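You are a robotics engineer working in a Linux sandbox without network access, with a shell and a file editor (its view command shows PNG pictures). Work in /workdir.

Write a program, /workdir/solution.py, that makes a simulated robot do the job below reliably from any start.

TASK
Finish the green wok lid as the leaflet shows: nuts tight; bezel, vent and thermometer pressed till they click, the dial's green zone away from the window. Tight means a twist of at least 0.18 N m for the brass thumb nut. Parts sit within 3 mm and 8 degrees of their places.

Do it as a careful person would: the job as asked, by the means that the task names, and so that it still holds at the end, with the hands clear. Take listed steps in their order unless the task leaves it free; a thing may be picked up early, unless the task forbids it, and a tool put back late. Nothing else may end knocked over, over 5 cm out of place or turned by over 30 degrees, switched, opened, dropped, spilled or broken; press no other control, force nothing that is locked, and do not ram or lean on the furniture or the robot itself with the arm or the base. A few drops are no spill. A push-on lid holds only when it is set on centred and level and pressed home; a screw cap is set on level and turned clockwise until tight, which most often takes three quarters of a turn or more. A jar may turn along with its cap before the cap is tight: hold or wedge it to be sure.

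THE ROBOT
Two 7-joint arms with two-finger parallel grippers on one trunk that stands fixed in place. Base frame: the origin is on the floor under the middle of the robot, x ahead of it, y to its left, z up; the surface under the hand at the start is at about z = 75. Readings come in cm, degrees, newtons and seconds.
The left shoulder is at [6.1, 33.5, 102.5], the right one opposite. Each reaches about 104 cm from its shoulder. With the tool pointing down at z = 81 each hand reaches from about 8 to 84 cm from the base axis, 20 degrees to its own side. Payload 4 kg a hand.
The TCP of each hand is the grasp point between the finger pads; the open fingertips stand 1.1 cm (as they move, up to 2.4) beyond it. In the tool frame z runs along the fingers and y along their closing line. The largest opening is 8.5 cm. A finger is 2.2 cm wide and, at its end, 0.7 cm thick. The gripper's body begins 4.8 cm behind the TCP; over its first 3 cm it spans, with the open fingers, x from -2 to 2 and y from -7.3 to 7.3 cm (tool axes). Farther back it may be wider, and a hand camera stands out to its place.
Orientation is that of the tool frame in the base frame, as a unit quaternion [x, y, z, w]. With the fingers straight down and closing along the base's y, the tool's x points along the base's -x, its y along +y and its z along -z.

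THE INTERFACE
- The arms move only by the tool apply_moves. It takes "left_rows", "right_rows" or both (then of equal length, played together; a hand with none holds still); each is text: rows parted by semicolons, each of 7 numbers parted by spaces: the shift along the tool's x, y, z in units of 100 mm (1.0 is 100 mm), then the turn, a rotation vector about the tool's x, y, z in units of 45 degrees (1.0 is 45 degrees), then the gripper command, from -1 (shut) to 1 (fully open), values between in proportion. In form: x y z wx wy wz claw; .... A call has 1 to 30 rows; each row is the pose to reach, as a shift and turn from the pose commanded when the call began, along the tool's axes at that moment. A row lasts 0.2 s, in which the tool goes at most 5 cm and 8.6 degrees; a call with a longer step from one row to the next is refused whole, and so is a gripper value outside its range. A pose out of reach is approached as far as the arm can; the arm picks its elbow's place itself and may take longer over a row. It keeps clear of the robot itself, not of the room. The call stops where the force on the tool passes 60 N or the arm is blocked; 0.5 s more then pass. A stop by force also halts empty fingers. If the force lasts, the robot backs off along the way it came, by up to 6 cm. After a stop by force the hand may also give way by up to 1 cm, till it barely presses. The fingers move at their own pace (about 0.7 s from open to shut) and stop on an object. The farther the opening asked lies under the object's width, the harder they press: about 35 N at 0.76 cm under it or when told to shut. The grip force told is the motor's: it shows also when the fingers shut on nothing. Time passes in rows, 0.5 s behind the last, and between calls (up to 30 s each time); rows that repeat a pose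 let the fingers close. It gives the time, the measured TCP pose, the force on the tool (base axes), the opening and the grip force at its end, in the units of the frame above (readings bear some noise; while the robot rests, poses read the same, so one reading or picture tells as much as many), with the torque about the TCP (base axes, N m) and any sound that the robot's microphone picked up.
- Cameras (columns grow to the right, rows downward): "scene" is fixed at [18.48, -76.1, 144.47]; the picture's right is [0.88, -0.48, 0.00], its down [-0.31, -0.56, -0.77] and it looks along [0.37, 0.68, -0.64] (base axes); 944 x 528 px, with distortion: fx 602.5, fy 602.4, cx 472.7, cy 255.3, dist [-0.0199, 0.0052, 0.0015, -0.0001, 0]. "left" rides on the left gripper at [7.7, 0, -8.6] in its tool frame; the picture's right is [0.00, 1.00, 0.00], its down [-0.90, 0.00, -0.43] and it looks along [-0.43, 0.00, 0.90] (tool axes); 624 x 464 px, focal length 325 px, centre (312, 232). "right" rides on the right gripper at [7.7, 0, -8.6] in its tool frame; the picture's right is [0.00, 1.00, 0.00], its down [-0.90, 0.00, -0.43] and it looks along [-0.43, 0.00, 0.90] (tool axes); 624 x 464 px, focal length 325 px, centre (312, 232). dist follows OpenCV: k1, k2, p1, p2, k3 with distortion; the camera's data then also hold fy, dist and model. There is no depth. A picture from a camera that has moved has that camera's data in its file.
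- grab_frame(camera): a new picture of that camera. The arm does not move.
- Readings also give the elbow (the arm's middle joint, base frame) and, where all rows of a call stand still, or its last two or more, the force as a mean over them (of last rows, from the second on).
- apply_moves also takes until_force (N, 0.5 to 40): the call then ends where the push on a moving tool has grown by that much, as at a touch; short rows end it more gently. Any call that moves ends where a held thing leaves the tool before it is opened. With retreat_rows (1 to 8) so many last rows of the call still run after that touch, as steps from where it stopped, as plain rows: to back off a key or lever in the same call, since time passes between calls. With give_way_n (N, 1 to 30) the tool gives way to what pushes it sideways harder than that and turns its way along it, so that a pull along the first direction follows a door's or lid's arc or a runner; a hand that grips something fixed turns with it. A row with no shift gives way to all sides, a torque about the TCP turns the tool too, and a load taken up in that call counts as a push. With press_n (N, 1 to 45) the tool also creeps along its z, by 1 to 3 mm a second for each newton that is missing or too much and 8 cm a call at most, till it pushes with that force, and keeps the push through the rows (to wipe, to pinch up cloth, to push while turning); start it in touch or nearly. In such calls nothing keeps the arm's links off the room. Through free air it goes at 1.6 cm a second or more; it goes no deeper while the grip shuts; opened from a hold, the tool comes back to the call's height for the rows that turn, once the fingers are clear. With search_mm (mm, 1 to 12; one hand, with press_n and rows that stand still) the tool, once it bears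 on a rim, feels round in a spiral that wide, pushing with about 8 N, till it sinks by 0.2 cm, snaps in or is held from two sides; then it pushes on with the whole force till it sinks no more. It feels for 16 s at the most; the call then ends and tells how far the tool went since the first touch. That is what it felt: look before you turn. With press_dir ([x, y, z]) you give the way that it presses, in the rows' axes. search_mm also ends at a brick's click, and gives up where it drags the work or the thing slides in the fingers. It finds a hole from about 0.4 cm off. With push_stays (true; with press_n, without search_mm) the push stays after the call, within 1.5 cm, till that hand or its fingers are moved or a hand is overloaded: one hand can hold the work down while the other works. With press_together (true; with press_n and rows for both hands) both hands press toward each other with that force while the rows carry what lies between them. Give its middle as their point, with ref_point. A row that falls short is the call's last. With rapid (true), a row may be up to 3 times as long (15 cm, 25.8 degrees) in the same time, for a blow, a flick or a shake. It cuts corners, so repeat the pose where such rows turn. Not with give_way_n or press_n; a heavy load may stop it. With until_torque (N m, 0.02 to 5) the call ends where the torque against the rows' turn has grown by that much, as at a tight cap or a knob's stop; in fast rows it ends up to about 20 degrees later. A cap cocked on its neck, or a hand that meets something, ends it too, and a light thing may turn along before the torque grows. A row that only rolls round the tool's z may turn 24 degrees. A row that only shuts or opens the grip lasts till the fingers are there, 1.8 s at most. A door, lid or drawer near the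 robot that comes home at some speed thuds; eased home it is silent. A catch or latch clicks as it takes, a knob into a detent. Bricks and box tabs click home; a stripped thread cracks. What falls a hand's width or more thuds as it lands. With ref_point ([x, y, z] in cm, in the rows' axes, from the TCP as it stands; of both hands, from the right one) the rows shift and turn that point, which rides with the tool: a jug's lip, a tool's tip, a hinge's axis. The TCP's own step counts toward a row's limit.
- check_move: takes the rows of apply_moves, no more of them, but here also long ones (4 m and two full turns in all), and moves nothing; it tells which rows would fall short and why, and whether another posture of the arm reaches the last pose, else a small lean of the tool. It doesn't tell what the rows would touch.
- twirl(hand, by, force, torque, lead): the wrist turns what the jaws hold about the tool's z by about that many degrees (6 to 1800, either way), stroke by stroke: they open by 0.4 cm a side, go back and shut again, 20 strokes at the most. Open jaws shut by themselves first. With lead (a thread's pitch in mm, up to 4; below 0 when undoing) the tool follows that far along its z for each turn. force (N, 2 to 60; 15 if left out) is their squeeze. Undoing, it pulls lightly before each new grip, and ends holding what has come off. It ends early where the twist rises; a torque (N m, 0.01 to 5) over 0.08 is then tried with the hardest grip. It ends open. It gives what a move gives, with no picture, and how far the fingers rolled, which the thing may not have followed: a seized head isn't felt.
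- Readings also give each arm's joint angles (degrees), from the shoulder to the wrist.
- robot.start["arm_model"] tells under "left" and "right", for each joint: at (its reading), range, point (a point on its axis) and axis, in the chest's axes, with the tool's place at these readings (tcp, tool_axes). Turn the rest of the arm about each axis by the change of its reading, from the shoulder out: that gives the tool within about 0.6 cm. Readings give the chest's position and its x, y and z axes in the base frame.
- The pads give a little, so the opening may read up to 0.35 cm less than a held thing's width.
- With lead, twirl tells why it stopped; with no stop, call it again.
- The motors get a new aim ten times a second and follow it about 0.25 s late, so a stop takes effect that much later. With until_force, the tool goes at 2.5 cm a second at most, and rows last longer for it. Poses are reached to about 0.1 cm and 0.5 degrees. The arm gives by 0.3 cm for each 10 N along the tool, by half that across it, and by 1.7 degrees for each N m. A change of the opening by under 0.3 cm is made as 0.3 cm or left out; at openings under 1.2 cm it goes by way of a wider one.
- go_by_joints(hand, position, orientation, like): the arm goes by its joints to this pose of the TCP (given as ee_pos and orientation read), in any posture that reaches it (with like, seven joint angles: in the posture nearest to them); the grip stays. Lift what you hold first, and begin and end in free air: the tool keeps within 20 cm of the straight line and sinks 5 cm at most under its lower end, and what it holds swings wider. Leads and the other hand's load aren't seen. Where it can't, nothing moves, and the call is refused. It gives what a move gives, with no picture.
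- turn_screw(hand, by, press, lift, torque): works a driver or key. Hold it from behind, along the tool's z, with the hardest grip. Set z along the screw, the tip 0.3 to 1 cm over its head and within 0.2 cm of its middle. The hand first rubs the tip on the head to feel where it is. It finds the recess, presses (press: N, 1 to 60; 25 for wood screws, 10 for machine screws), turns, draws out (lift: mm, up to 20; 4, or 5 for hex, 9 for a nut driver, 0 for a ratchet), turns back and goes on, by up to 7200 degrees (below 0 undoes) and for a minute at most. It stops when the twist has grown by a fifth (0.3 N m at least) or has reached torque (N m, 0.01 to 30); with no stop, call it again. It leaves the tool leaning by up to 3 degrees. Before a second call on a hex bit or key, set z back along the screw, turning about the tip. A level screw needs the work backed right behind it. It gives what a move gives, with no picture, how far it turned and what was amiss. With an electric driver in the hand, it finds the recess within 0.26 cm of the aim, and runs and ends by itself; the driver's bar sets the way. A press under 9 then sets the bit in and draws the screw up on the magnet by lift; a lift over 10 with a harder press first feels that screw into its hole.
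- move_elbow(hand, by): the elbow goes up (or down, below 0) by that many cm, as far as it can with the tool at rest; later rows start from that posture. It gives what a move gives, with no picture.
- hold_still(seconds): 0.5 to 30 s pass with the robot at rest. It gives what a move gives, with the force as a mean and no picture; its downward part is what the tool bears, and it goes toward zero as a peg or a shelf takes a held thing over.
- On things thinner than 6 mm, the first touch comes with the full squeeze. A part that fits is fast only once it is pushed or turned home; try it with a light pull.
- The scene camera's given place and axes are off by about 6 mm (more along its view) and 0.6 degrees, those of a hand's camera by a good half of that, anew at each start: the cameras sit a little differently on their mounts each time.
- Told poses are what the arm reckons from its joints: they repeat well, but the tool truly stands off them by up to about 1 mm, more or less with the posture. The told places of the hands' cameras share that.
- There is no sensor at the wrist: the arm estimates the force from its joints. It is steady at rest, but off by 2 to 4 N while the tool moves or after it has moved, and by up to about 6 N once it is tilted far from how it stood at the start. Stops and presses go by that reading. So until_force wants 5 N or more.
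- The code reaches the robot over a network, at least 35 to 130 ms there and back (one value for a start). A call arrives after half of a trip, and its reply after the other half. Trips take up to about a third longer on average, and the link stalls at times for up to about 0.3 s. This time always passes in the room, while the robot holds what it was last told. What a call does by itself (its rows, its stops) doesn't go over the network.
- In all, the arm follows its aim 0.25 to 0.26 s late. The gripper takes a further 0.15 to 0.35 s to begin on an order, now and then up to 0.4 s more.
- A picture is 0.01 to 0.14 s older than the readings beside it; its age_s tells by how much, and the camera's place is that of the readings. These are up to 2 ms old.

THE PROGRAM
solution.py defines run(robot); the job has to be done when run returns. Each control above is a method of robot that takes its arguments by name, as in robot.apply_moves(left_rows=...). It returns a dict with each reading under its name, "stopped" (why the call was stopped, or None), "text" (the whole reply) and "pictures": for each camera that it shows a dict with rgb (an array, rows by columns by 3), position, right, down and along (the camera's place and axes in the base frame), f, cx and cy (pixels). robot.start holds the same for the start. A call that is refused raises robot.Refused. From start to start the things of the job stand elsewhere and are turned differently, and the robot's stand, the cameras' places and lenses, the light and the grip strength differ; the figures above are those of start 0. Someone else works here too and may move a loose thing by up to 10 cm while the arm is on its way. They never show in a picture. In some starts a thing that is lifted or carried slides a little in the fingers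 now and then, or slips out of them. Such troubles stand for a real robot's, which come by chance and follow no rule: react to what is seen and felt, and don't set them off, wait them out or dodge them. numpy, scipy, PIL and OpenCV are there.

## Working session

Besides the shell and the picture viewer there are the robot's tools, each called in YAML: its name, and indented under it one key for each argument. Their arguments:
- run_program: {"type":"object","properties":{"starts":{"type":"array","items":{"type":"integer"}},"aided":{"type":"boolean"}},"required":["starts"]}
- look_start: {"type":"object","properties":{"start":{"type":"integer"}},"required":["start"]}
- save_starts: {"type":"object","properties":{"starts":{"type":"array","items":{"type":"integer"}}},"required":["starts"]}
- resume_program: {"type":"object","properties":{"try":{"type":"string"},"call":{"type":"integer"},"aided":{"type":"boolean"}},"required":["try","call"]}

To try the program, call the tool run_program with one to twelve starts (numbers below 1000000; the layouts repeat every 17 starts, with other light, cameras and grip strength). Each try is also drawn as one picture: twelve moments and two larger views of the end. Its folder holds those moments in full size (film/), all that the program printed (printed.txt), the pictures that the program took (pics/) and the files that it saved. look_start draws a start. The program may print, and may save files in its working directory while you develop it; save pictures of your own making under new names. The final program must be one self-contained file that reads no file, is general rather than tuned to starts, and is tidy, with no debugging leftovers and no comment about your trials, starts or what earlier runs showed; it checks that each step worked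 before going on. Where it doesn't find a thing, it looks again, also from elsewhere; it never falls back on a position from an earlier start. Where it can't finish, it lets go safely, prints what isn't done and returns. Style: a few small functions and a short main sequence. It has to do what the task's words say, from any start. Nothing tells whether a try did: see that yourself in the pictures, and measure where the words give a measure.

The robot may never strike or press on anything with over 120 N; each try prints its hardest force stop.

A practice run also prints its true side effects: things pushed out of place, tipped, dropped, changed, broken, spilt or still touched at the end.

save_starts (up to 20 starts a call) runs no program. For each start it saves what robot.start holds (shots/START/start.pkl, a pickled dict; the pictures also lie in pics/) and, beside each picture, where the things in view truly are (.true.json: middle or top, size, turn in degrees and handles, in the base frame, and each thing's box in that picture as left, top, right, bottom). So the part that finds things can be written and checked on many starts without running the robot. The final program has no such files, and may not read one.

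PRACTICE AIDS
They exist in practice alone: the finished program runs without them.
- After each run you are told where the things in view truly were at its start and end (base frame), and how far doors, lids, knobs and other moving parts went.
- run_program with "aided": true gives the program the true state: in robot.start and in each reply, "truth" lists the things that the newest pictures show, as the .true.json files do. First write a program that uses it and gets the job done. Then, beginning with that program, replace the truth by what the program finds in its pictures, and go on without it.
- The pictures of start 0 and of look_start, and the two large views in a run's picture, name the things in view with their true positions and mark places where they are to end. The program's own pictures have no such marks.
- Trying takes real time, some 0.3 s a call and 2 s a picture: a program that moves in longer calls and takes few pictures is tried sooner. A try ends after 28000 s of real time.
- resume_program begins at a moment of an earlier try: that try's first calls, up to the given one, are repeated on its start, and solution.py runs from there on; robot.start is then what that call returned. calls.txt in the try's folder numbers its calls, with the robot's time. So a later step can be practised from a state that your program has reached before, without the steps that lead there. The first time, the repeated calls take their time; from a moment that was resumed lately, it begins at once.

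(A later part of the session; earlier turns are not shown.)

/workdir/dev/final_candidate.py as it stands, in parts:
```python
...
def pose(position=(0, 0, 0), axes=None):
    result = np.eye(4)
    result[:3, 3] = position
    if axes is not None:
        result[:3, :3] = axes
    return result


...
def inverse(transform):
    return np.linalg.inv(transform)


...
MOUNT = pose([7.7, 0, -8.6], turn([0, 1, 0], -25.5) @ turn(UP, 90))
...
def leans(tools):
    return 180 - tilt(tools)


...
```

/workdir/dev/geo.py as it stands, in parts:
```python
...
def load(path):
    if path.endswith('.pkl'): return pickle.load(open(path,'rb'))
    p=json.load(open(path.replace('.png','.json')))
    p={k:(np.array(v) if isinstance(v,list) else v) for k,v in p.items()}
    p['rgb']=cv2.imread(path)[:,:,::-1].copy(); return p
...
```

```bash
cd /workdir; sed -n 108,330p src/i_work.py | grep -v '#D$'
```

```text
        plan.arm.rise(4)


def fetch(bench, step):
    """Gets a part for the step into one of the hands."""
    for _ in range(5):
        parts = [part for part in bench.parts if part.name == step.name]
        if not parts:
            raise Setback(f'the {step.name} is not to be seen')
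        plan = cheapest(plan_fetch(bench, step, part) for part in parts)
        part = plan.part if plan else parts[0]
        if not part.sure:
            bench.scrutinise(part)
        elif plan:
            pick(bench, plan)
        else:
            nudge(bench, step, part)
            raise Setback(f'the {step.name} could not be taken as it lay')
        if bench.holder:
            return bench.holder
    raise Setback(f'the {step.name} is not made out')


# ---------------------------------------------------------------- setting it

TWISTS = 0.22, 0.28    # N m, for the nuts
PUSHES = 33, 40        # N, for the parts that click
MOST_MISSES = 2        # a part that would not go in so often is taken anew


def route(bench, arm, step):
    """Where the part in the fingers goes: onto the lid if it is held well for that, else onto the table."""
    relief, load = bench.relief(), arm.load
    options = [goal for goal in goals(step, bench.lid, relief, load.tilted)
               if not goal.step or load.misses < MOST_MISSES]
    options.append(replace(table_goal(load.name, 180 - tilt(load.held), relief), drop=1.5))
    plan = next(filter(None, (cheapest([plan_place(arm, relief, load, goal)]) for goal in options)), None)
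    if not plan:
        raise Setback(f'there is no room for the {load.name}')
    return plan


def release(arm):
    """Lets go. Gives the part as it was left."""
    load, arm.load = arm.load, None
    part = Thing(load.name, arm.tool @ load.held, SURE)
    arm.open_to(load.width + CLEARANCE)
    return part


def set_down(bench, plan):
    arm, where = plan.arm, plan.place @ plan.load.held
    bench.go(arm, shifted(plan.place, (plan.drop + 3) * UP))
    inspect_load(arm)
    arm.settle(shifted(where @ inverse(arm.load.held), (plan.drop + 1) * UP))
    arm.lower(1.3, stride=0.15)
    bench.parts.append(release(arm))
    arm.rise(4)


def seating_pose(bench, plan):
    """The tool's pose that has the load on its seat, by the latest measurements of both."""
    held = plan.arm.load.held
    seat, planned = levelled(plan.goal.step.on(bench.lid)), levelled(plan.place @ held)
    if plan.load.shape.long:
        seat = seat @ pose(axes=turn(UP, 180 * (seat[:3, 0] @ planned[:3, 0] < 0)))
    elif not plan.goal.keyed:
        seat[:3, :3] = planned[:3, :3]
    return seat @ inverse(held)


def line_up(bench, plan):
    """Brings the load to just above its place. Gives the tool's pose that seats it, or None if it has slid too far."""
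    arm, step = plan.arm, plan.goal.step
    high = max(step.entry + 3.3, STUD_TOP + 1) - step.seat
    bench.go(arm, shifted(plan.place, high * UP) @ pose([0, 3 * plan.load.shape.long, 0]))
    for above in 1.4, 0.4:
        view = inspect_load(arm)
        if above > 1 or not plan.load.shape.long:
            bench.follow_lid([view])
        tool = seating_pose(bench, plan)
        if angle_between(tool[:3, 2], plan.place[:3, 2]) > 7 or not suits(arm.load, plan.goal):
            return None
        arm.settle(shifted(tool, (step.depth + above) * UP))
    return tool


def enter(plan, tool):
    """Lowers the load, and feels for the way on wherever it bears on a rim. Tells whether it went in."""
    arm, step = plan.arm, plan.goal.step
    enough = plan.drop + plan.goal.proud

    def left():
        return arm.tool[2, 3] - tool[2, 3]

    arm.lower(left() - plan.drop + 0.2)
    for _ in range(2):
        if left() > enough:
            arm.play(np.array([arm.tool] * 5), press_n=10, search_mm=3, press_dir=(-UP @ arm.tool[:3, :3]).tolist())
        if left() < enough + 0.3:
            return True
    return left() < step.depth - 1.5


def tighten(arm):
    """Screws down the nut between the fingers. The hardest twist is a short one, lest the lid turn along."""
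    for _ in range(6):
        stopped = arm.twirl(720, TWISTS[0])
        if stopped:
            arm.locked = int('torque' in stopped)
            break
    if arm.locked > 0:
        arm.twirl(20, TWISTS[1])


def insert(bench, plan, step):
    """Sets the load on the lid, and pushes or screws it home if that is its own place. Tells whether it is there."""
    arm, load = plan.arm, plan.load
    tool = line_up(bench, plan)
    if tool is None or not enter(plan, tool):
        load.misses += 1
        arm.rise(3)
        return False
    if step.name == 'nut':
        arm.load = None
        tighten(arm)
    else:
        if KINDS[step.name].locks and plan.goal.step is step:
            arm.push(arm.tool[2, 3] - tool[2, 3], PUSHES[0])
        release(arm)
    arm.rise(load.shape.height + 3)
    return True


# ---------------------------------------------------------------- making sure that it is home

def seen_in_place(bench, step, views):
    """The part as it shows on its seat, or above it and perhaps cocked."""
    bench.follow_lid(views, [Thing(step.name, step.on(bench.lid))])
    shape, seat, dial = SHAPES[step.name], step.on(bench.lid), step.name == 'thermometer'
    found = []
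    for by in (0, 11, 40)[:2 + (step.spot != WINDOW)]:
        tips = [turn(turn(UP, angle)[0], by) for angle in range(0, 360, 45 if by else 360)]
        for gap, tip in itertools.product(np.arange(0, step.depth + 0.4, 0.3), tips):
            pivot = min(step.depth, gap + shape.height / 2)
            where = seat @ pose(pivot * UP, tip) @ pose((gap - pivot) * UP)
            where, met = fit(shape, dial_turned(where, views) if dial else where, views,
                             [0.06, 0.06, 0.15, 3, 3, 5 if dial else 0.3], others=[bench.lid])
            found.append(Thing(step.name, where, met - 0.02 * gap))
        part = max(found, key=lambda part: part.score)
        if part.score > 0.55:
            break
    colour = Surroundings(step.name, part.middle, views, [bench.lid]).match(part.where, 0).score
    return replace(part, score=part.score + colour, sure=True)


def empty_hand_over(bench, step, gap, width, depth, pitches=range(-30, 31, 10)):
    """Brings an empty hand over a part on the lid, to take it so deep below its top. Gives the plan for that."""
    goal, relief, plans = replace(seat_goal(step, bench.lid), keyed=False), bench.relief(), []
    for arm, pitch in itertools.product(bench.arms, pitches):
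        as_if_held = Load(step.name, lowest_edge(width, pitch) @ pose((depth - SHAPES[step.name].height) * UP), width)
        plan = plan_place(arm, relief, as_if_held, goal)
        plans.append(replace(plan, cost=plan.cost + distance(arm.tool, plan.place) / 10))
    plan = cheapest(plans)
    if not plan:
        raise Setback(f'the hand does not get at the {step.name}')
    plan.arm.width = width
    bench.go(plan.arm, shifted(plan.place, (gap + depth + 3) * UP))
    plan.arm.settle(shifted(plan.place, (gap + depth + 0.5) * UP))
    return plan


def drive_home(bench, step, gap, force):
    """Screws a nut down further, or pushes any other part with the fingertips. Gives a picture, and the gap it felt."""
    radius, felt = SHAPES[step.name].radius, np.inf
    if step.name == 'nut':
        arm = empty_hand_over(bench, step, gap, 2 * radius + CLEARANCE, 0.85, [0]).arm
        arm.lower(1.35)
        tighten(arm)
    else:
        width = 1.2 if step.spot in STUDS else 2 * radius - 1.5 if step.name in ('seal', 'bezel') else 0
        plan = empty_hand_over(bench, step, gap, width, 0)
        arm = plan.arm
        arm.push(gap + 0.5, force if KINDS[step.name].locks else force / 3)
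        felt = arm.tool[2, 3] - plan.place[2, 3]
    arm.rise(4)
    arm.open_to(2 * radius + CLEARANCE)
    return arm.look(), felt


def turn_dial(bench, step, gap, by):
    """Takes the thermometer by its rim and turns it where it stands. Gives a picture."""
    width, seat = 2 * SHAPES[step.name].radius, step.on(bench.lid)
    arm = empty_hand_over(bench, step, gap, width + CLEARANCE, 0.8).arm
    arm.lower(1.3)
    arm.open_to(width - SQUEEZE)
    turns = [seat @ pose(axes=turn(UP, angle)) @ inverse(seat) for angle in np.linspace(0, np.clip(by, -20, 20), 8)]
    arm.play(np.array(turns + turns[-1:]) @ arm.tool, until_torque=0.5)
    arm.open_to(width + CLEARANCE)
    arm.rise(4)
    return arm.look()


def secure(bench, step, views):
    """Checks a part on the lid and helps it home. Tells whether it is; if not, it counts as loose again."""
    felt, locks, forces = np.inf, KINDS[step.name].locks, list(PUSHES)
    for _ in range(6):
        part = seen_in_place(bench, step, views)
        if part.score < FAINT:
            raise Setback(f'the {step.name} is not on its place')
        bench.forget_one(step)
        off = inverse(step.on(bench.lid)) @ part.where
        gap, twist = max(off[2, 3], 0), heading(off[:3, 0]) * (step.name == 'thermometer')
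        locked = sum(arm.locked for arm in bench.arms) > 0
        down = abs(felt) < 0.3 or (gap < 0.3 + 0.3 * (locked and step.name != 'nut') and tilt(off) < 6)
```

```bash
cd /workdir; cat > /tmp/tiles.py <<'EOF'
import sys,glob,cv2,numpy as np
d=sys.argv[1]; tiles=[]
for n in sys.argv[2:]:
    f=glob.glob(f'/workdir/runs/{d}/pics/{int(n):03d}_*.png')[0]
    im=cv2.imread(f); im=np.uint8(255*(im/255)**0.75); im=cv2.resize(im,None,fx=.72,fy=.72,interpolation=cv2.INTER_AREA)
    cv2.putText(im,f.split('/')[-1][:-4],(5,22),0,.7,(0,255,255),2); tiles.append(im)
while len(tiles)%3: tiles.append(tiles[0]*0)
cv2.imwrite('/workdir/v/a.png',np.vstack([np.hstack(tiles[i:i+3]) for i in range(0,len(tiles),3)]))
EOF
python3 /tmp/tiles.py 027_start156 151 154 157 159 182 184 186 202 207 209 211 218
```

```text
(no output)
```

View /workdir/v/a.png

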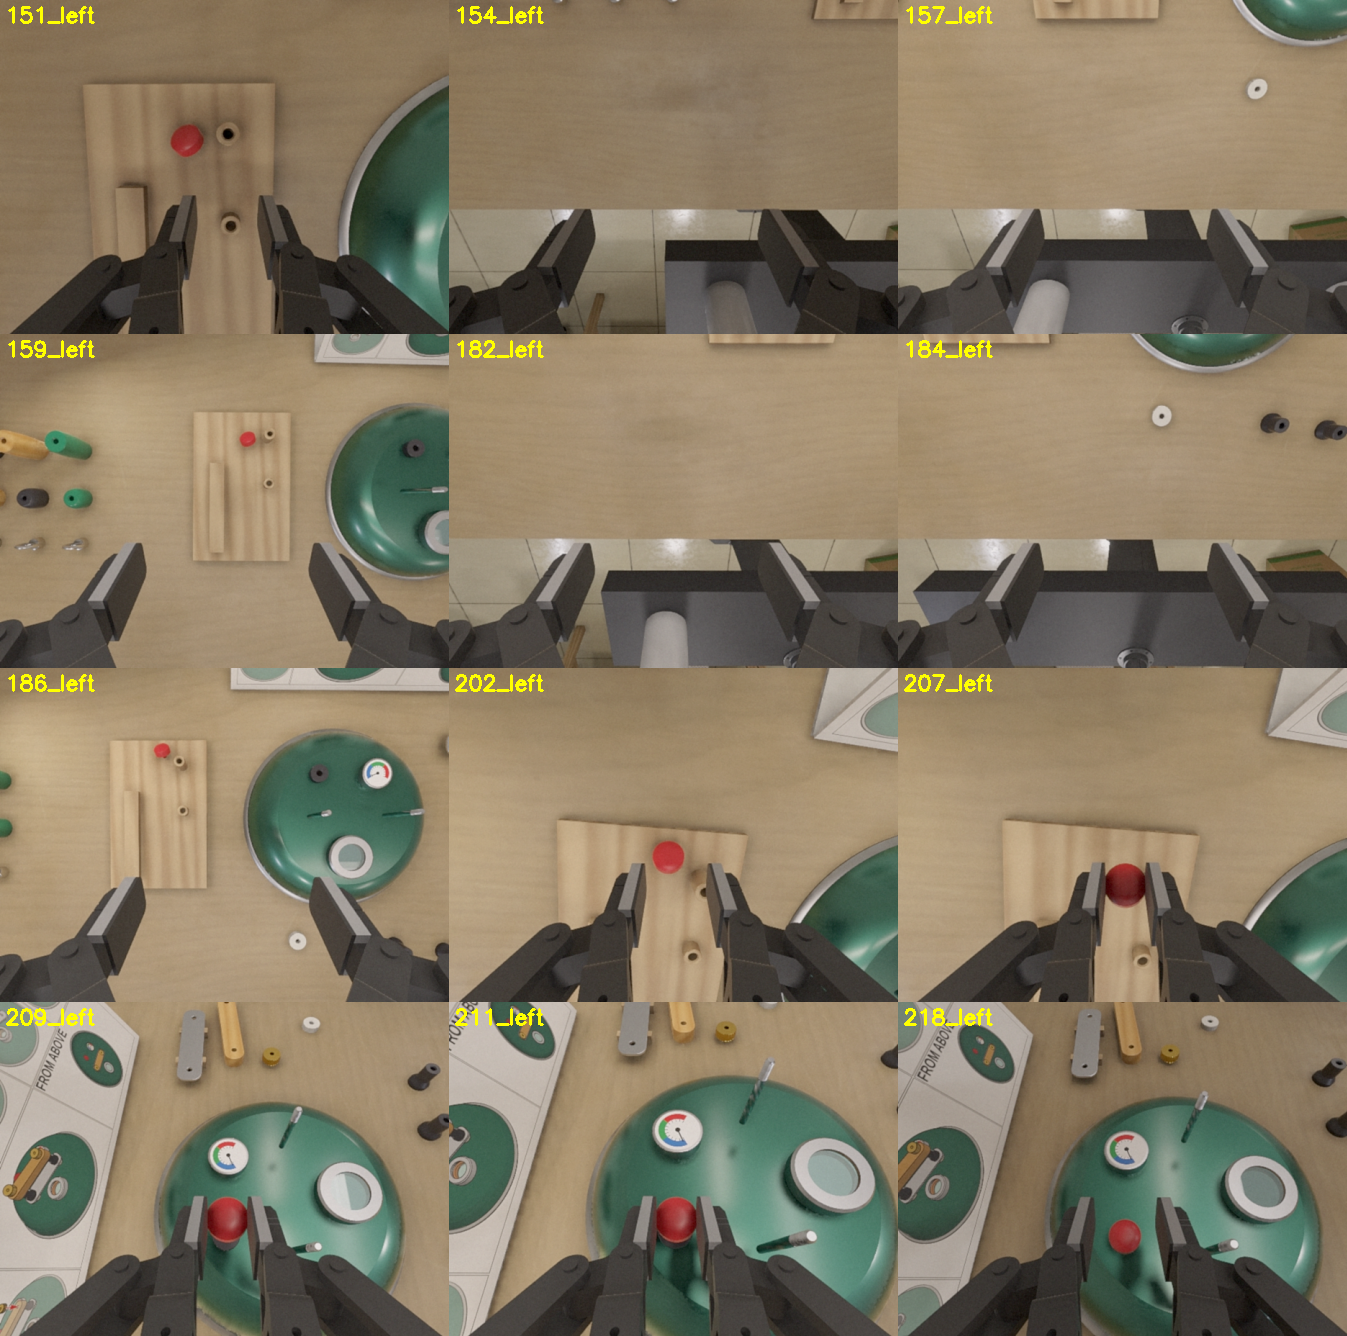

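```bash
cd /workdir; cat > /tmp/tools.py <<'EOF'
exec(open('/workdir/dev/lib.py').read())
for f in sorted(glob.glob(f'/workdir/runs/{sys.argv[1]}/pics/*.json')):
    j=json.load(open(f))
    if 'scene' in f: continue
    t=pose(j['position'],np.c_[j['right'],j['down'],j['along']])@inverse(MOUNT)
    if t[2,3]<97: print(os.path.basename(f)[:-5],t[:3,3].round(1),'lean %.0f'%leans(t),end=' | ')
EOF
python3 /tmp/tools.py 027_start156; echo; grep -n "def push" -A22 src/e_arm.py; grep -n "def play" -A32 src/e_arm.py
```

```text
028_left [61.5 23.6 83.8] lean 0 | 034_left [61.4 23.5 83.3] lean 0 | 037_left [63.1 -6.1 89.6] lean 2 | 039_left [63.4 -6.1 84. ] lean 1 | 045_left [63.4 -6.  85.8] lean 1 | 048_left [70.6 23.2 83.5] lean 10 | 054_left [70.6 23.2 83. ] lean 10 | 056_left [63.7 -7.7 89.3] lean 11 | 059_left [63.7 -7.6 83.8] lean 11 | 064_left [63.7 -7.7 85.7] lean 11 | 067_left [61.2 31.7 81.8] lean 10 | 073_left [61.3 31.9 81.2] lean 10 | 075_left [64.2 -7.5 89.2] lean 10 | 077_left [64.1 -7.6 83.8] lean 10 | 085_left [64.1 -7.5 85.7] lean 10 | 092_left [64.3 -8.2 86.9] lean 11 | 096_right [42.9  3.6 84.5] lean 10 | 102_right [43.   3.6 84. ] lean 10 | 104_right [ 75.  -11.3  92. ] lean 10 | 106_right [ 75.  -11.4  86. ] lean 11 | 114_right [ 75.2 -11.2  89.4] lean 11 | 121_right [ 75.5 -11.1  87.1] lean 10 | 125_left [79.2 30.8 82.8] lean 20 | 130_left [79.2 31.  82.4] lean 20 | 132_left [75.4 -3.7 90.4] lean 21 | 135_left [75.3 -3.6 84.1] lean 20 | 142_left [75.6 -3.7 86.3] lean 19 | 149_left [75.2 -3.6 86.8] lean 20 | 151_left [72.8 15.8 83.8] lean 20 | 202_left [80.1 18.8 83.9] lean 12 | 207_left [80.  18.8 83.3] lean 12 | 209_left [75.6 -2.4 90.2] lean 48 | 211_left [75.6 -2.3 85. ] lean 50 | 218_left [75.7 -2.4 87.7] lean 51 | 221_right [ 62.  -36.7  82. ] lean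 10 | 227_right [ 62.1 -36.9  81.5] lean 10 | 229_right [69.6 -2.9 92. ] lean 12 | 231_right [69.4 -3.  89.8] lean 13 | 236_right [69.4 -3.  85.7] lean 14 | 239_right [50.4 -2.1 82. ] lean 0 | 244_right [50.5 -2.1 81.5] lean 0 | 246_right [ 69.7 -12.9  91.9] lean 2 | 248_right [ 69.7 -12.9  89.9] lean 1 | 257_right [ 69.7 -12.9  85.7] lean 2 | 259_right [ 80.5 -31.4  82.6] lean 9 | 264_right [ 80.5 -31.5  82.2] lean 9 | 266_right [72.4 -7.6 91.8] lean 9 | 269_right [69.5 -7.8 89.3] lean 9 | 275_right [69.4 -7.7 86.6] lean 9 | 278_left [ 49.3 -17.4  83. ] lean 10 | 286_left [ 49.4 -17.3  82.5] lean 10 | 288_left [69.5 -2.5 93. ] lean 10 | 290_left [69.5 -2.4 90.9] lean 10 | 296_left [69.5 -2.4 89.7] lean 10 | 300_right [ 48.6 -25.3  83. ] lean 0 | 307_right [ 48.6 -25.4  82.6] lean 0 | 309_right [ 69.6 -12.9  92.9] lean 1 | 311_right [ 69.6 -12.9  91. ] lean 1 | 316_right [ 69.6 -12.9  89.8] lean 1 | 319_right [ 75.5 -37.6  82.2] lean 0 | 324_right [ 75.5 -37.6  81.6] lean 0 | 326_right [ 70.9 -10.9  92.1] lean 1 | 329_right [ 69.7 -10.4  90.1] lean 1 | 334_right [ 69.8 -10.3  90.5] lean 0 | 343_right [67.4 -7.5 91.3] lean 10 | 345_right [ 63.5 -49.4  82.1] lean 0 | 351_right [ 63.3 -49.4  81.4] lean 0 | 353_right [67.2 -2.7 91.8] lean 1 | 355_right [67.4 -2.7 89.8] lean 1 | 367_right [67.3 -2.5 91.7] lean 2 | 369_right [ 69.1 -29.3  82.4] lean 0 | 374_right [ 69.2 -29.5  81.8] lean 0 | 376_right [ 67.3 -13.   92.1] lean 0 | 379_right [ 67.2 -13.   90.2] lean 0 | 391_right [ 67.1 -12.9  92.2] lean 1 | 
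128:    def push(self, by, force):
129-        """Pushes something down that may give by so much."""
130-        self.lower(by + 0.4 + force / STIFFNESS, force, 0.1)
131-
132-    def rise(self, by):
133-        self.follow(self.within_reach(between(self.tool, shifted(self.tool, by * UP), 0, 2)))
134-
135-    def open_to(self, width):
136-        self.width = np.clip(width, 0, FULL_OPENING)
137-        self.play(np.array([self.tool]))
138-
139-    def twirl(self, by, torque):
140-        """Screws on what is between the fingers, and ends with them open. Tells why it stopped."""
141-        try:
142-            stopped = self.call('twirl', hand=self.side, by=by, force=15, torque=torque, lead=1.0)
143-        except Setback:
144-            self.open_to(self.opening + CLEARANCE)
145-            raise
146-        self.width = self.opening
147-        return stopped
148-
149-    def way_to(self, goal, swing, relief):
150-        """Up as far as the things on the way ask for, across, and down to a pose."""
99:    def play(self, tools, **options):
100-        """Moves through up to 30 poses. Tells why it stopped."""
101-        steps = inverse(self.tool) @ tools
102-        rows = np.c_[steps[:, :3, 3] / 10, Rotation.from_matrix(steps[:, :3, :3]).as_rotvec(degrees=True) / 45,
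103-                     np.full(len(steps), np.clip(2 * self.width / FULL_OPENING - 1, -1, 1))]
104-        text = ';'.join(' '.join(f'{value:.5f}' for value in row) for row in rows)
105-        return self.call('apply_moves', **{f'{self.side}_rows': text}, **options)
106-
107-    def follow(self, tools):
108-        """Moves through poses in free air."""
109-        for leg in np.array_split(tools, len(tools) // 30 + 1):
110-            stopped = self.play(leg)
111-            if (not stopped or 'left the tool' in stopped) and 0.5 < np.linalg.norm((self.tool - leg[-1])[:3, 3]) < 5:
112-                stopped = self.play(between(self.tool, leg[-1], 0, 2))
113-            if stopped or np.linalg.norm((self.tool - leg[-1])[:3, 3]) > 1:
114-                self.unreached.append(tools[-1])
115-                raise Setback(f'the {self.side} arm did not get through: {stopped or "it fell short"}')
116-
117-    def settle(self, goal):
118-        """Goes to a pose nearby, and corrects what is left over."""
119-        for _ in range(3):
120-            self.follow(np.concatenate([between(self.tool, goal, 0, 1.5), [goal] * 2]))
121-            if distance(self.tool, goal) < 0.07:
122-                break
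123-
124-    def lower(self, by, force=7, stride=0.3):
125-        """Goes straight down until it has gone so far or touches."""
126-        self.play(between(self.tool, shifted(self.tool, -by * UP), 0, max(stride, by / 29)), until_force=force)
127-
128-    def push(self, by, force):
129-        """Pushes something down that may give by so much."""
130-        self.lower(by + 0.4 + force / STIFFNESS, force, 0.1)
131-
```

```bash
cd /workdir; python3 /tmp/tiles.py 027_start156 324 326 329 334 343 353; sed -n 328,420p src/i_work.py | grep -v '#D$'; sed -n 55,98p src/e_arm.py
```

```text
        gap, twist = max(off[2, 3], 0), heading(off[:3, 0]) * (step.name == 'thermometer')
        locked = sum(arm.locked for arm in bench.arms) > 0
        down = abs(felt) < 0.3 or (gap < 0.3 + 0.3 * (locked and step.name != 'nut') and tilt(off) < 6)
        if down and (locked or not locks) and abs(twist) < 5:
            return True
        if not forces or (step.name == 'thermometer' and gap > 1.4 and (abs(twist) > 5 or tilt(off) > 6)):
            break
        if abs(twist) > 3:
            views = [turn_dial(bench, step, gap, -twist)]
        else:
            *views, felt = drive_home(bench, step, gap, forces.pop(0))
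    bench.parts.append(part)
    return False


def draw_lid_nearer(bench, step):
    """A nut is turned with the tool upright. Where no arm reaches that far, the lid is slid nearer by its bar."""
    tool = pose(step.on(bench.lid)[:3, 3] + 4 * UP, tool_axes(0))
    excess = min(arm.posture(tool[None])[0][0] for arm in bench.arms) - EASY_REACH
    if excess > 0:
        bar = next(done for done in bench.done if done.name == 'bar')
        width, way = 2.8, [-min(excess + 1.2, 3.5), 0, 0]
        arm = empty_hand_over(bench, bar, 0, width + CLEARANCE, 1).arm
        arm.lower(1.5)
        arm.open_to(width - SQUEEZE)
        arm.follow(between(arm.tool, shifted(arm.tool, way), 0, 0.3))
        arm.open_to(width + CLEARANCE)
        arm.rise(5)
        bench.lid.where = shifted(bench.lid.where, way)
        bench.follow_lid([arm.look()])


# ---------------------------------------------------------------- the job

MOST_MOVES = 16


def advance(bench, step):
    """Takes a step's part one move further. Tells whether it is home."""
    if step.name == 'nut' and not bench.holder:
        draw_lid_nearer(bench, step)
    arm = bench.holder or fetch(bench, step)
    plan = route(bench, arm, step)
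    if not plan.goal.step:
        set_down(bench, plan)
        return False
    return insert(bench, plan, step) and secure(bench, step, [arm.look()])


def take_stock(bench, step):
    """Looks at everything afresh. If the step's part is not on the table, tells whether it is home on the lid."""
    bench.park()
    bench.survey()
    seat = step.on(bench.lid)
    loose = [part for part in bench.parts
             if part.name == step.name and part.score > SURE and distance(part.where, seat) > 1.4]
    if bench.holder or len(loose) >= bench.wanted.count(step.name):
        return False
    views = bench.views_of(apply(seat, SHAPES[step.name].middle))
    return seen_in_place(bench, step, views).score > FAINT and secure(bench, step, views)


def mount(bench, step):
    """Gets one part home, in as many moves as it takes. Tells whether it did."""
    move = advance if bench.lid else take_stock
    for arm in bench.arms:
        arm.locked = 0
    for _ in range(MOST_MOVES):
        try:
            if move(bench, step):
                bench.tick_off(step)
                return True
            move = advance
        except Setback as setback:
            print(f'{step.name}: {setback}')
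            move = take_stock
    return False


def let_go(bench, step):
    """Sets down what is still held: on a free spot if the hand gets there, else on whatever is below it."""
    arm = bench.holder
    if arm:
        arm.load.misses = MOST_MISSES
        try:
            set_down(bench, route(bench, arm, step))
        except Setback as setback:
            print(f'{step.name}: {setback}')
    if bench.holder:
        arm.lower(arm.tool[2, 3] - TABLE)
        release(arm)
        reach, along = np.linalg.norm(wrist, axis=1, keepdims=True), unit(wrist)
        foot = (UPPER_ARM ** 2 - FOREARM ** 2 + reach ** 2) / (2 * reach)
        elbow = foot * along + np.sqrt(np.maximum(UPPER_ARM ** 2 - foot ** 2, 0)) * unit(UP - along * along[:, 2:])
        hinge = np.cross(wrist - elbow, tools[:, :3, 2])
        roll = np.degrees(np.arctan2(*[np.sum(hinge * -tools[:, :3, axis], axis=1) for axis in (0, 1)]))
        slope = angle_between(elbow, UP) * np.sign(np.sum(elbow[:, :2] * wrist[:, :2], axis=1))
        return reach[:, 0], slope, angle_between(wrist - elbow, tools[:, :3, 2]), roll

    def strain(self, tools):
        """How awkward these poses are for the arm, the more so near one that it did not get to; at worst infinite."""
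        reach, slope, bend, roll = self.posture(tools)
        wrist = self.to_wrist(tools)
        off_other_arm = np.linalg.norm((wrist + self.shoulder - self.other_shoulder)[:, :2], axis=1)
        limits = [(reach, 69, FULL_REACH), (-reach, -38, -28), (-slope, -22, -6), (-bend, -35, -18), (bend, 100, 112),
                  (np.abs(roll), 100, 150), (-self.sign * tools[:, 1, 3], 20, 28), (-wrist[:, 0], -14, -6),
                  (-off_other_arm, -20, -14)]
        shares = np.array([np.maximum(value - easy, 0) / (most - easy) for value, easy, most in limits])
        costs = np.where(shares.max(axis=0) > 1, np.inf, 4 * (shares ** 2).sum(axis=0))
        for tool in self.unreached:
            apart = np.linalg.norm((tools - tool) @ [6, 0, -WRIST_TO_TCP, 1], axis=1)
            costs += 12 * np.exp(-(apart / 15) ** 2)
        return costs

    def within_reach(self, tools):
        """The poses, drawn toward the shoulder where they are too far from it."""
        wrist, tools = self.to_wrist(tools), tools.copy()
        excess = np.hypot(*wrist[:, :2].T) - np.sqrt(EASY_REACH ** 2 - wrist[:, 2] ** 2)
        tools[:, :2, 3] -= np.maximum(excess, 0)[:, None] * unit(wrist[:, :2])
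        return tools

    def call(self, control, **arguments):
        """Runs a control, counts the parts that it hears click in or out, and tells why it stopped."""
        try:
            self.readings = getattr(self.robot, control)(**arguments)
        except self.robot.Refused as refusal:
            self.readings = self.robot.hold_still(seconds=0.5)
            raise Setback(f'{control} was refused: {refusal}') from refusal
        heard = self.readings['text'].partition('heard:')[2].partition('\n')[0]
        self.locked += heard.count('snap') - heard.count('pop')
        if self.load and self.opening < self.load.width - 0.55:
            name, self.load = self.load.name, None
            raise Setback(f'the {name} has left the fingers')
        return self.readings['stopped']
```

View /workdir/v/a.png

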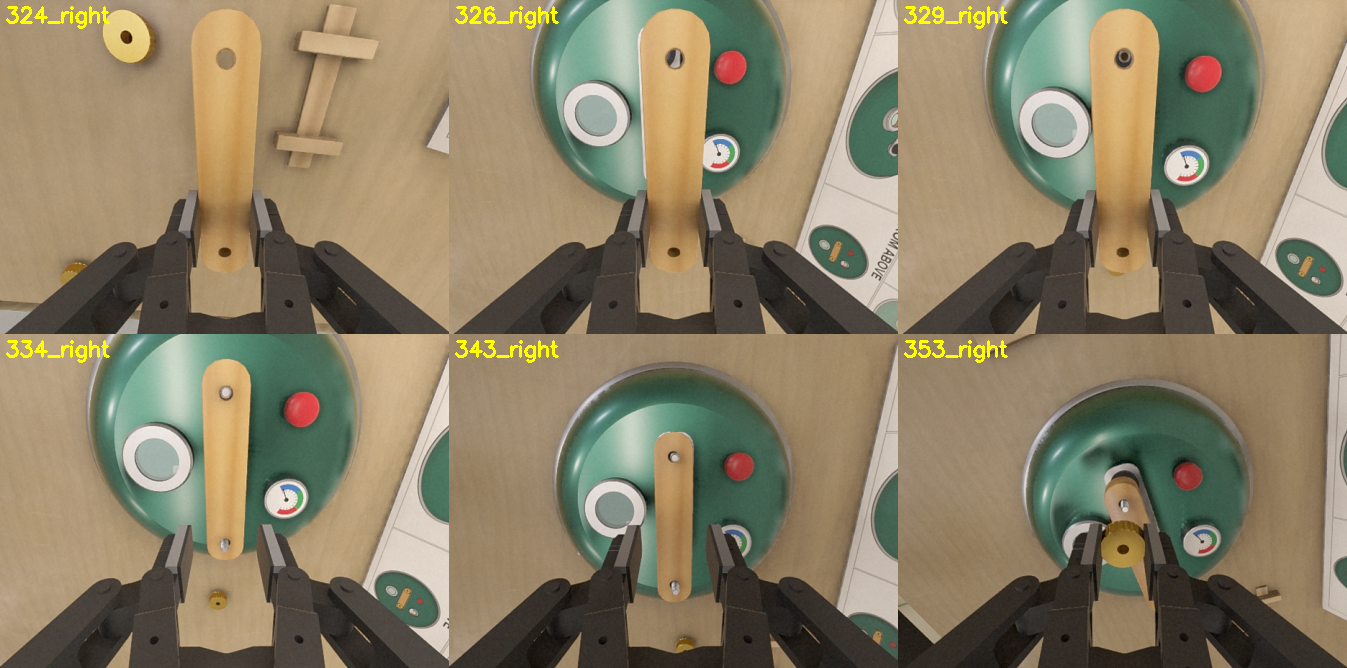

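```bash
cd /workdir; python3 /tmp/tools.py 027_start150 | cut -c1-2300; echo; echo; python3 /tmp/tools.py 027_start158
```

```text
029_left [57.7 25.  83.8] lean 0 | 037_left [57.6 25.  83.3] lean 0 | 039_left [60.2 -4.2 89.2] lean 1 | 042_left [60.2 -4.3 84.1] lean 1 | 050_left [60.1 -4.3 86. ] lean 1 | 052_left [66.  23.4 83.5] lean 0 | 059_left [66.  23.3 83. ] lean 0 | 061_left [59.6 -6.1 89.4] lean 4 | 066_left [59.6 -6.  83.9] lean 4 | 072_left [59.5 -6.1 85.9] lean 4 | 079_left [59.8 -6.1 86.9] lean 0 | 082_left [73.8 28.  82.2] lean 13 | 087_left [73.6 27.7 81.6] lean 13 | 090_left [59.9 -6.1 89.2] lean 1 | 093_left [59.8 -6.  83.8] lean 1 | 100_left [59.8 -6.  85.6] lean 1 | 107_left [59.7 -6.1 87. ] lean 0 | 110_left [47.4 29.4 84.6] lean 30 | 142_left [49.9 36.8 82. ] lean 40 | 147_left [49.8 36.7 81.6] lean 40 | 150_left [ 39.4 -18.8  81.1] lean 51 | 156_left [ 33.9 -19.7  84.5] lean 25 | 159_left [ 38.3 -20.1  85.5] lean 0 | 161_left [ 36.7 -21.1  82.5] lean 41 | 167_left [ 36.9 -20.8  81.9] lean 42 | 170_left [70.8 -8.7 91.3] lean 47 | 172_left [71.1 -8.7 85.1] lean 48 | 177_left [71.  -8.7 89.1] lean 48 | 181_right [ 71.5 -10.1  88.4] lean 5 | 204_left [ 66.8 -10.7  87.2] lean 25 | 207_left [69.8 -5.8 87.2] lean 25 | 212_right [71.  -9.8 88.2] lean 5 | 235_left [ 66.9 -10.6  87.1] lean 25 | 238_left [69.8 -5.8 87.3] lean 25 | 242_right [ 71.3 -10.   88.3] lean 5 | 248_right [71.1 -9.9 87.8] lean 5 | 250_right [70.7 -9.5 92.2] lean 11 | 252_right [70.5 -9.5 85.9] lean 11 | 259_right [70.5 -9.5 88.6] lean 10 | 262_left [70.8 12.4 83.6] lean 10 | 267_left [70.7 12.4 83.1] lean 10 | 269_left [71.  -2.1 90.2] lean 11 | 271_left [71.1 -2.  84.2] lean 9 | 278_left [71.  -1.9 86.5] lean 7 | 280_left [44.5  1.  83.6] lean 25 | 282_left [48.7  1.7 84.6] lean 0 | 286_right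 [48.1  2.1 83. ] lean 10 | 292_right [48.2  2.1 82.5] lean 10 | 294_right [71.  -1.8 90.5] lean 12 | 297_right [71.  -1.9 85.2] lean 12 | 304_right [70.8 -1.9 87.9] lean 12 | 306_right [ 52.3 -27.8  82. ] lean 0 | 311_right [ 52.2 -27.8  81.4] lean 0 | 313_right [64.9 -0.7 91.6] lean 3 | 315_right [65.1 -0.8 89.8] lean 3 | 321_right [65.2 -0.9 85.7] lean 2 | 324_right [ 44.6 -41.6  82. ] lean 0 | 329_right [ 44.6 -41.7  81.5] lean 0 | 331_right [ 65.1 -11.3  91.8] lean 2 | 333_right [ 65.2 -11.3  89.8] lean 2 | 341_right [ 65.2 -10.9  85.7] lean 3 | 343_right [ 75.8 -31.8  82.9] lean 10 | 348_right [ 75.9 -31.9  82.


029_left [57.4 40.  83.7] lean 0 | 037_left [57.4 39.9 83.3] lean 0 | 039_left [60.6  9.3 89.4] lean 1 | 042_left [60.6  9.2 84.1] lean 1 | 048_left [60.6  9.3 85.9] lean 1 | 050_left [65.8 38.4 83.5] lean 0 | 058_left [65.9 38.2 82.9] lean 0 | 060_left [60.2  7.5 89.4] lean 0 | 063_left [60.2  7.4 83.8] lean 1 | 068_left [60.2  7.5 85.7] lean 2 | 071_left [88.4 40.1 81.8] lean 30 | 077_left [88.5 40.  81.2] lean 30 | 079_left [60.   7.3 89.2] lean 30 | 081_left [60.   7.3 84.1] lean 31 | 089_left [60.1  7.3 85.9] lean 31 | 092_left [75.1 33.8 85.4] lean 10 | 097_left [75.2 33.7 84.8] lean 10 | 100_left [71.   3.3 92. ] lean 10 | 102_left [71.   3.4 85.9] lean 10 | 109_left [71.2  3.3 88.6] lean 10 | 111_left [46.5 24.1 82.6] lean 0 | 117_left [46.5 24.2 82.1] lean 0 | 119_left [70.8 11.2 90.1] lean 1 | 124_left [71.4 11.2 83.8] lean 1 | 131_left [71.5 11.1 86.3] lean 0 | 138_left [72.  11.  86.8] lean 10 | 140_left [54.8 40.6 83.7] lean 25 | 143_left [50.8 42.2 84.8] lean 0 | 145_left [51.  41.6 82.7] lean 0 | 177_left [57.4 50.2 83.2] lean 25 | 179_left [53.4 51.7 84.3] lean 0 | 181_left [54.2 49.9 82. ] lean 50 | 187_left [54.2 49.8 81.5] lean 50 | 190_left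 [ 39.6 -10.1  80.6] lean 41 | 220_left [ 35.8 -10.2  82.1] lean 40 | 225_left [ 36.  -10.2  81.5] lean 41 | 228_left [71.9 12.2 90.3] lean 49 | 230_left [71.9 12.4 84.9] lean 49 | 237_left [71.8 12.5 87.6] lean 51 | 239_left [ 49.6 -15.8  81.9] lean 0 | 245_left [ 49.8 -16.   81.5] lean 0 | 247_left [66.1 12.5 91.6] lean 2 | 249_left [66.1 12.5 90.1] lean 3 | 257_left [66.3 12.5 85.7] lean 3 | 259_left [ 55.  -19.7  82.2] lean 10 | 264_left [ 54.9 -19.7  81.6] lean 10 | 266_left [65.8  2.6 91.9] lean 12 | 268_left [65.6  2.6 89.9] lean 14 | 274_left [65.6  2.7 85.9] lean 14 | 277_right [ 75.8 -17.5  82.2] lean 10 | 282_right [ 75.8 -17.5  81.8] lean 10 | 284_right [67.3  5.3 90.9] lean 11 | 288_right [66.   6.4 89.1] lean 11 | 294_right [66.   6.5 86.3] lean 11 | 297_left [47.8 16.4 82.9] lean 0 | 304_left [47.9 16.4 82.5] lean 0 | 306_left [66.2 12.5 93. ] lean 0 | 308_left [66.2 12.4 90.9] lean 0 | 313_left [66.1 12.5 89.7] lean 0 | 315_left [47.  -4.9 83.1] lean 0 | 322_left [47.  -4.8 82.7] lean 0 | 324_left [65.7  2.2 93. ] lean 0 | 327_left [65.7  2.  91.1] lean 0 | 333_left [65.9  2.  89.8] lean 1 | 337_right [ 64.8 -18.2  82. ] lean 10 | 342_right [ 64.8 -18.2  81.6] lean 10 | 344_right [67.   5.7 92. ] lean 11 | 346_right [66.  7. 90.] lean 10 | 351_right [66.1  7.  90.5] lean 10 | 355_left [ 38.3 -25.4  81.9] lean 0 | 360_left [ 38.5 -25.3  81.5] lean 0 | 362_left [66.3 12.4 91.9] lean 1 | 364_left [66.3 12.5 89.9] lean 1 | 375_left [66.3 12.6 91.8] lean 2 | 378_right [ 62.8 -32.2  81.9] lean 0 | 384_right [ 62.8 -32.2  81.5] lean 0 | 406_right [ 65.6 -34.3  82.4] lean 32 | 411_right [ 65.7 -34.2  82.1] lean 31 | 413_right [42.1 10.5 80.2] lean 60 | 419_right [46.8  8.  83.2] lean 25 | 422_right [42.8  9.5 84.3] lean 0 | 425_left [43.   8.9 82. ] lean 0 | 430_left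 [42.9  8.9 81.6] lean 0 | 432_left [65.7  2.2 91.8] lean 1 | 434_left [65.7  2.2 89.9] lean 1 | 446_left [65.6  2.2 91.9] lean 1 | 
```

```bash
cd /workdir; python3 /tmp/tiles.py 027_start150 110 142 177 181 204 207 212 242 248; grep -n "def sighted" -B2 -A22 src/i_work.py | grep -v '#D$'; grep -n "def scrutinise" -A32 src/h_bench.py | grep -v '#D$'
```

```text
6-
7-
8:def sighted(bench, arm, part):
9-    """The part, measured once more from where the hand is."""
10-    others = bench.things(but=part)
11-    near = Surroundings(part.name, part.middle, [arm.look()], others)
12-    guesses = part.where, near.match(part.where).where
13-    fits = [refined(where, near, others, loose=3 < tilt(where) < 177) for where in guesses]
14-    seen = max(fits, key=lambda found: found.score)
16-    if not seen.bears_out(part) or distance(seen.where, part.where) > 1:
17-        raise Setback(f'the {part.name} is not where it was')
18-    return seen
19-
20-
21-def inspect_load(arm):
22-    """Measures how the part sits in the fingers, where it may have slid or tipped. Gives the picture."""
23-    load, view = arm.load, arm.look()
24-    axis = view.tool[:3, :3] @ load.held[:3, 2]
25-    across = unit(np.cross(view.tool[:3, 1], axis))
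26-    roll = 4 if load.shape.long or KINDS[load.name].wall else 0.5
27-    slack = [0.25, 0.03, 0.12, roll, 3, 4 if load.name == 'thermometer' else 0.3]
28-    tips, view.held, fits = pose([0, 0, fingertip(load.width) - 0.4]), [], []
29-    for x, z, pitch in itertools.product((0, -0.4, 0.4), (0, 0.4), (0, -12, 12)):
30-        guess = view.tool @ tips @ pose([x, 0, z], turn([0, 1, 0], pitch)) @ inverse(tips) @ load.held
128:    def scrutinise(self, part):
129-        """Makes sure from nearby where a part is and how it lies."""
130-        views = self.views_of(part.middle)
131-        self.parts.remove(part)
132-        seen = best_reading(part.name, part.middle, heading(part.where[:3, 0]), views, self.ground, self.things())
133-        if not seen.sure:
134-            seen = max(seen, propped(seen, views, self.ground, self.things()), key=lambda found: found.score)
136-        if not seen.bears_out(part):
137-            raise Setback(f'the {part.name} is not where it seemed to be')
138-        self.parts.append(replace(seen, sure=True))
139-
140-    def follow_lid(self, views, others=()):
141-        """Measures the lid again, since it slides a little under the work."""
142-        where, met = fit_from_round_about(self.lid.shape, self.flat_lid, views, [0.4, 0.4, 0.15, 0.2, 0.2, 1.5], others)
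144-        if met < BARELY_MET:
145-            raise Setback('the lid is not where it was')
146-        self.lid.where = where
```

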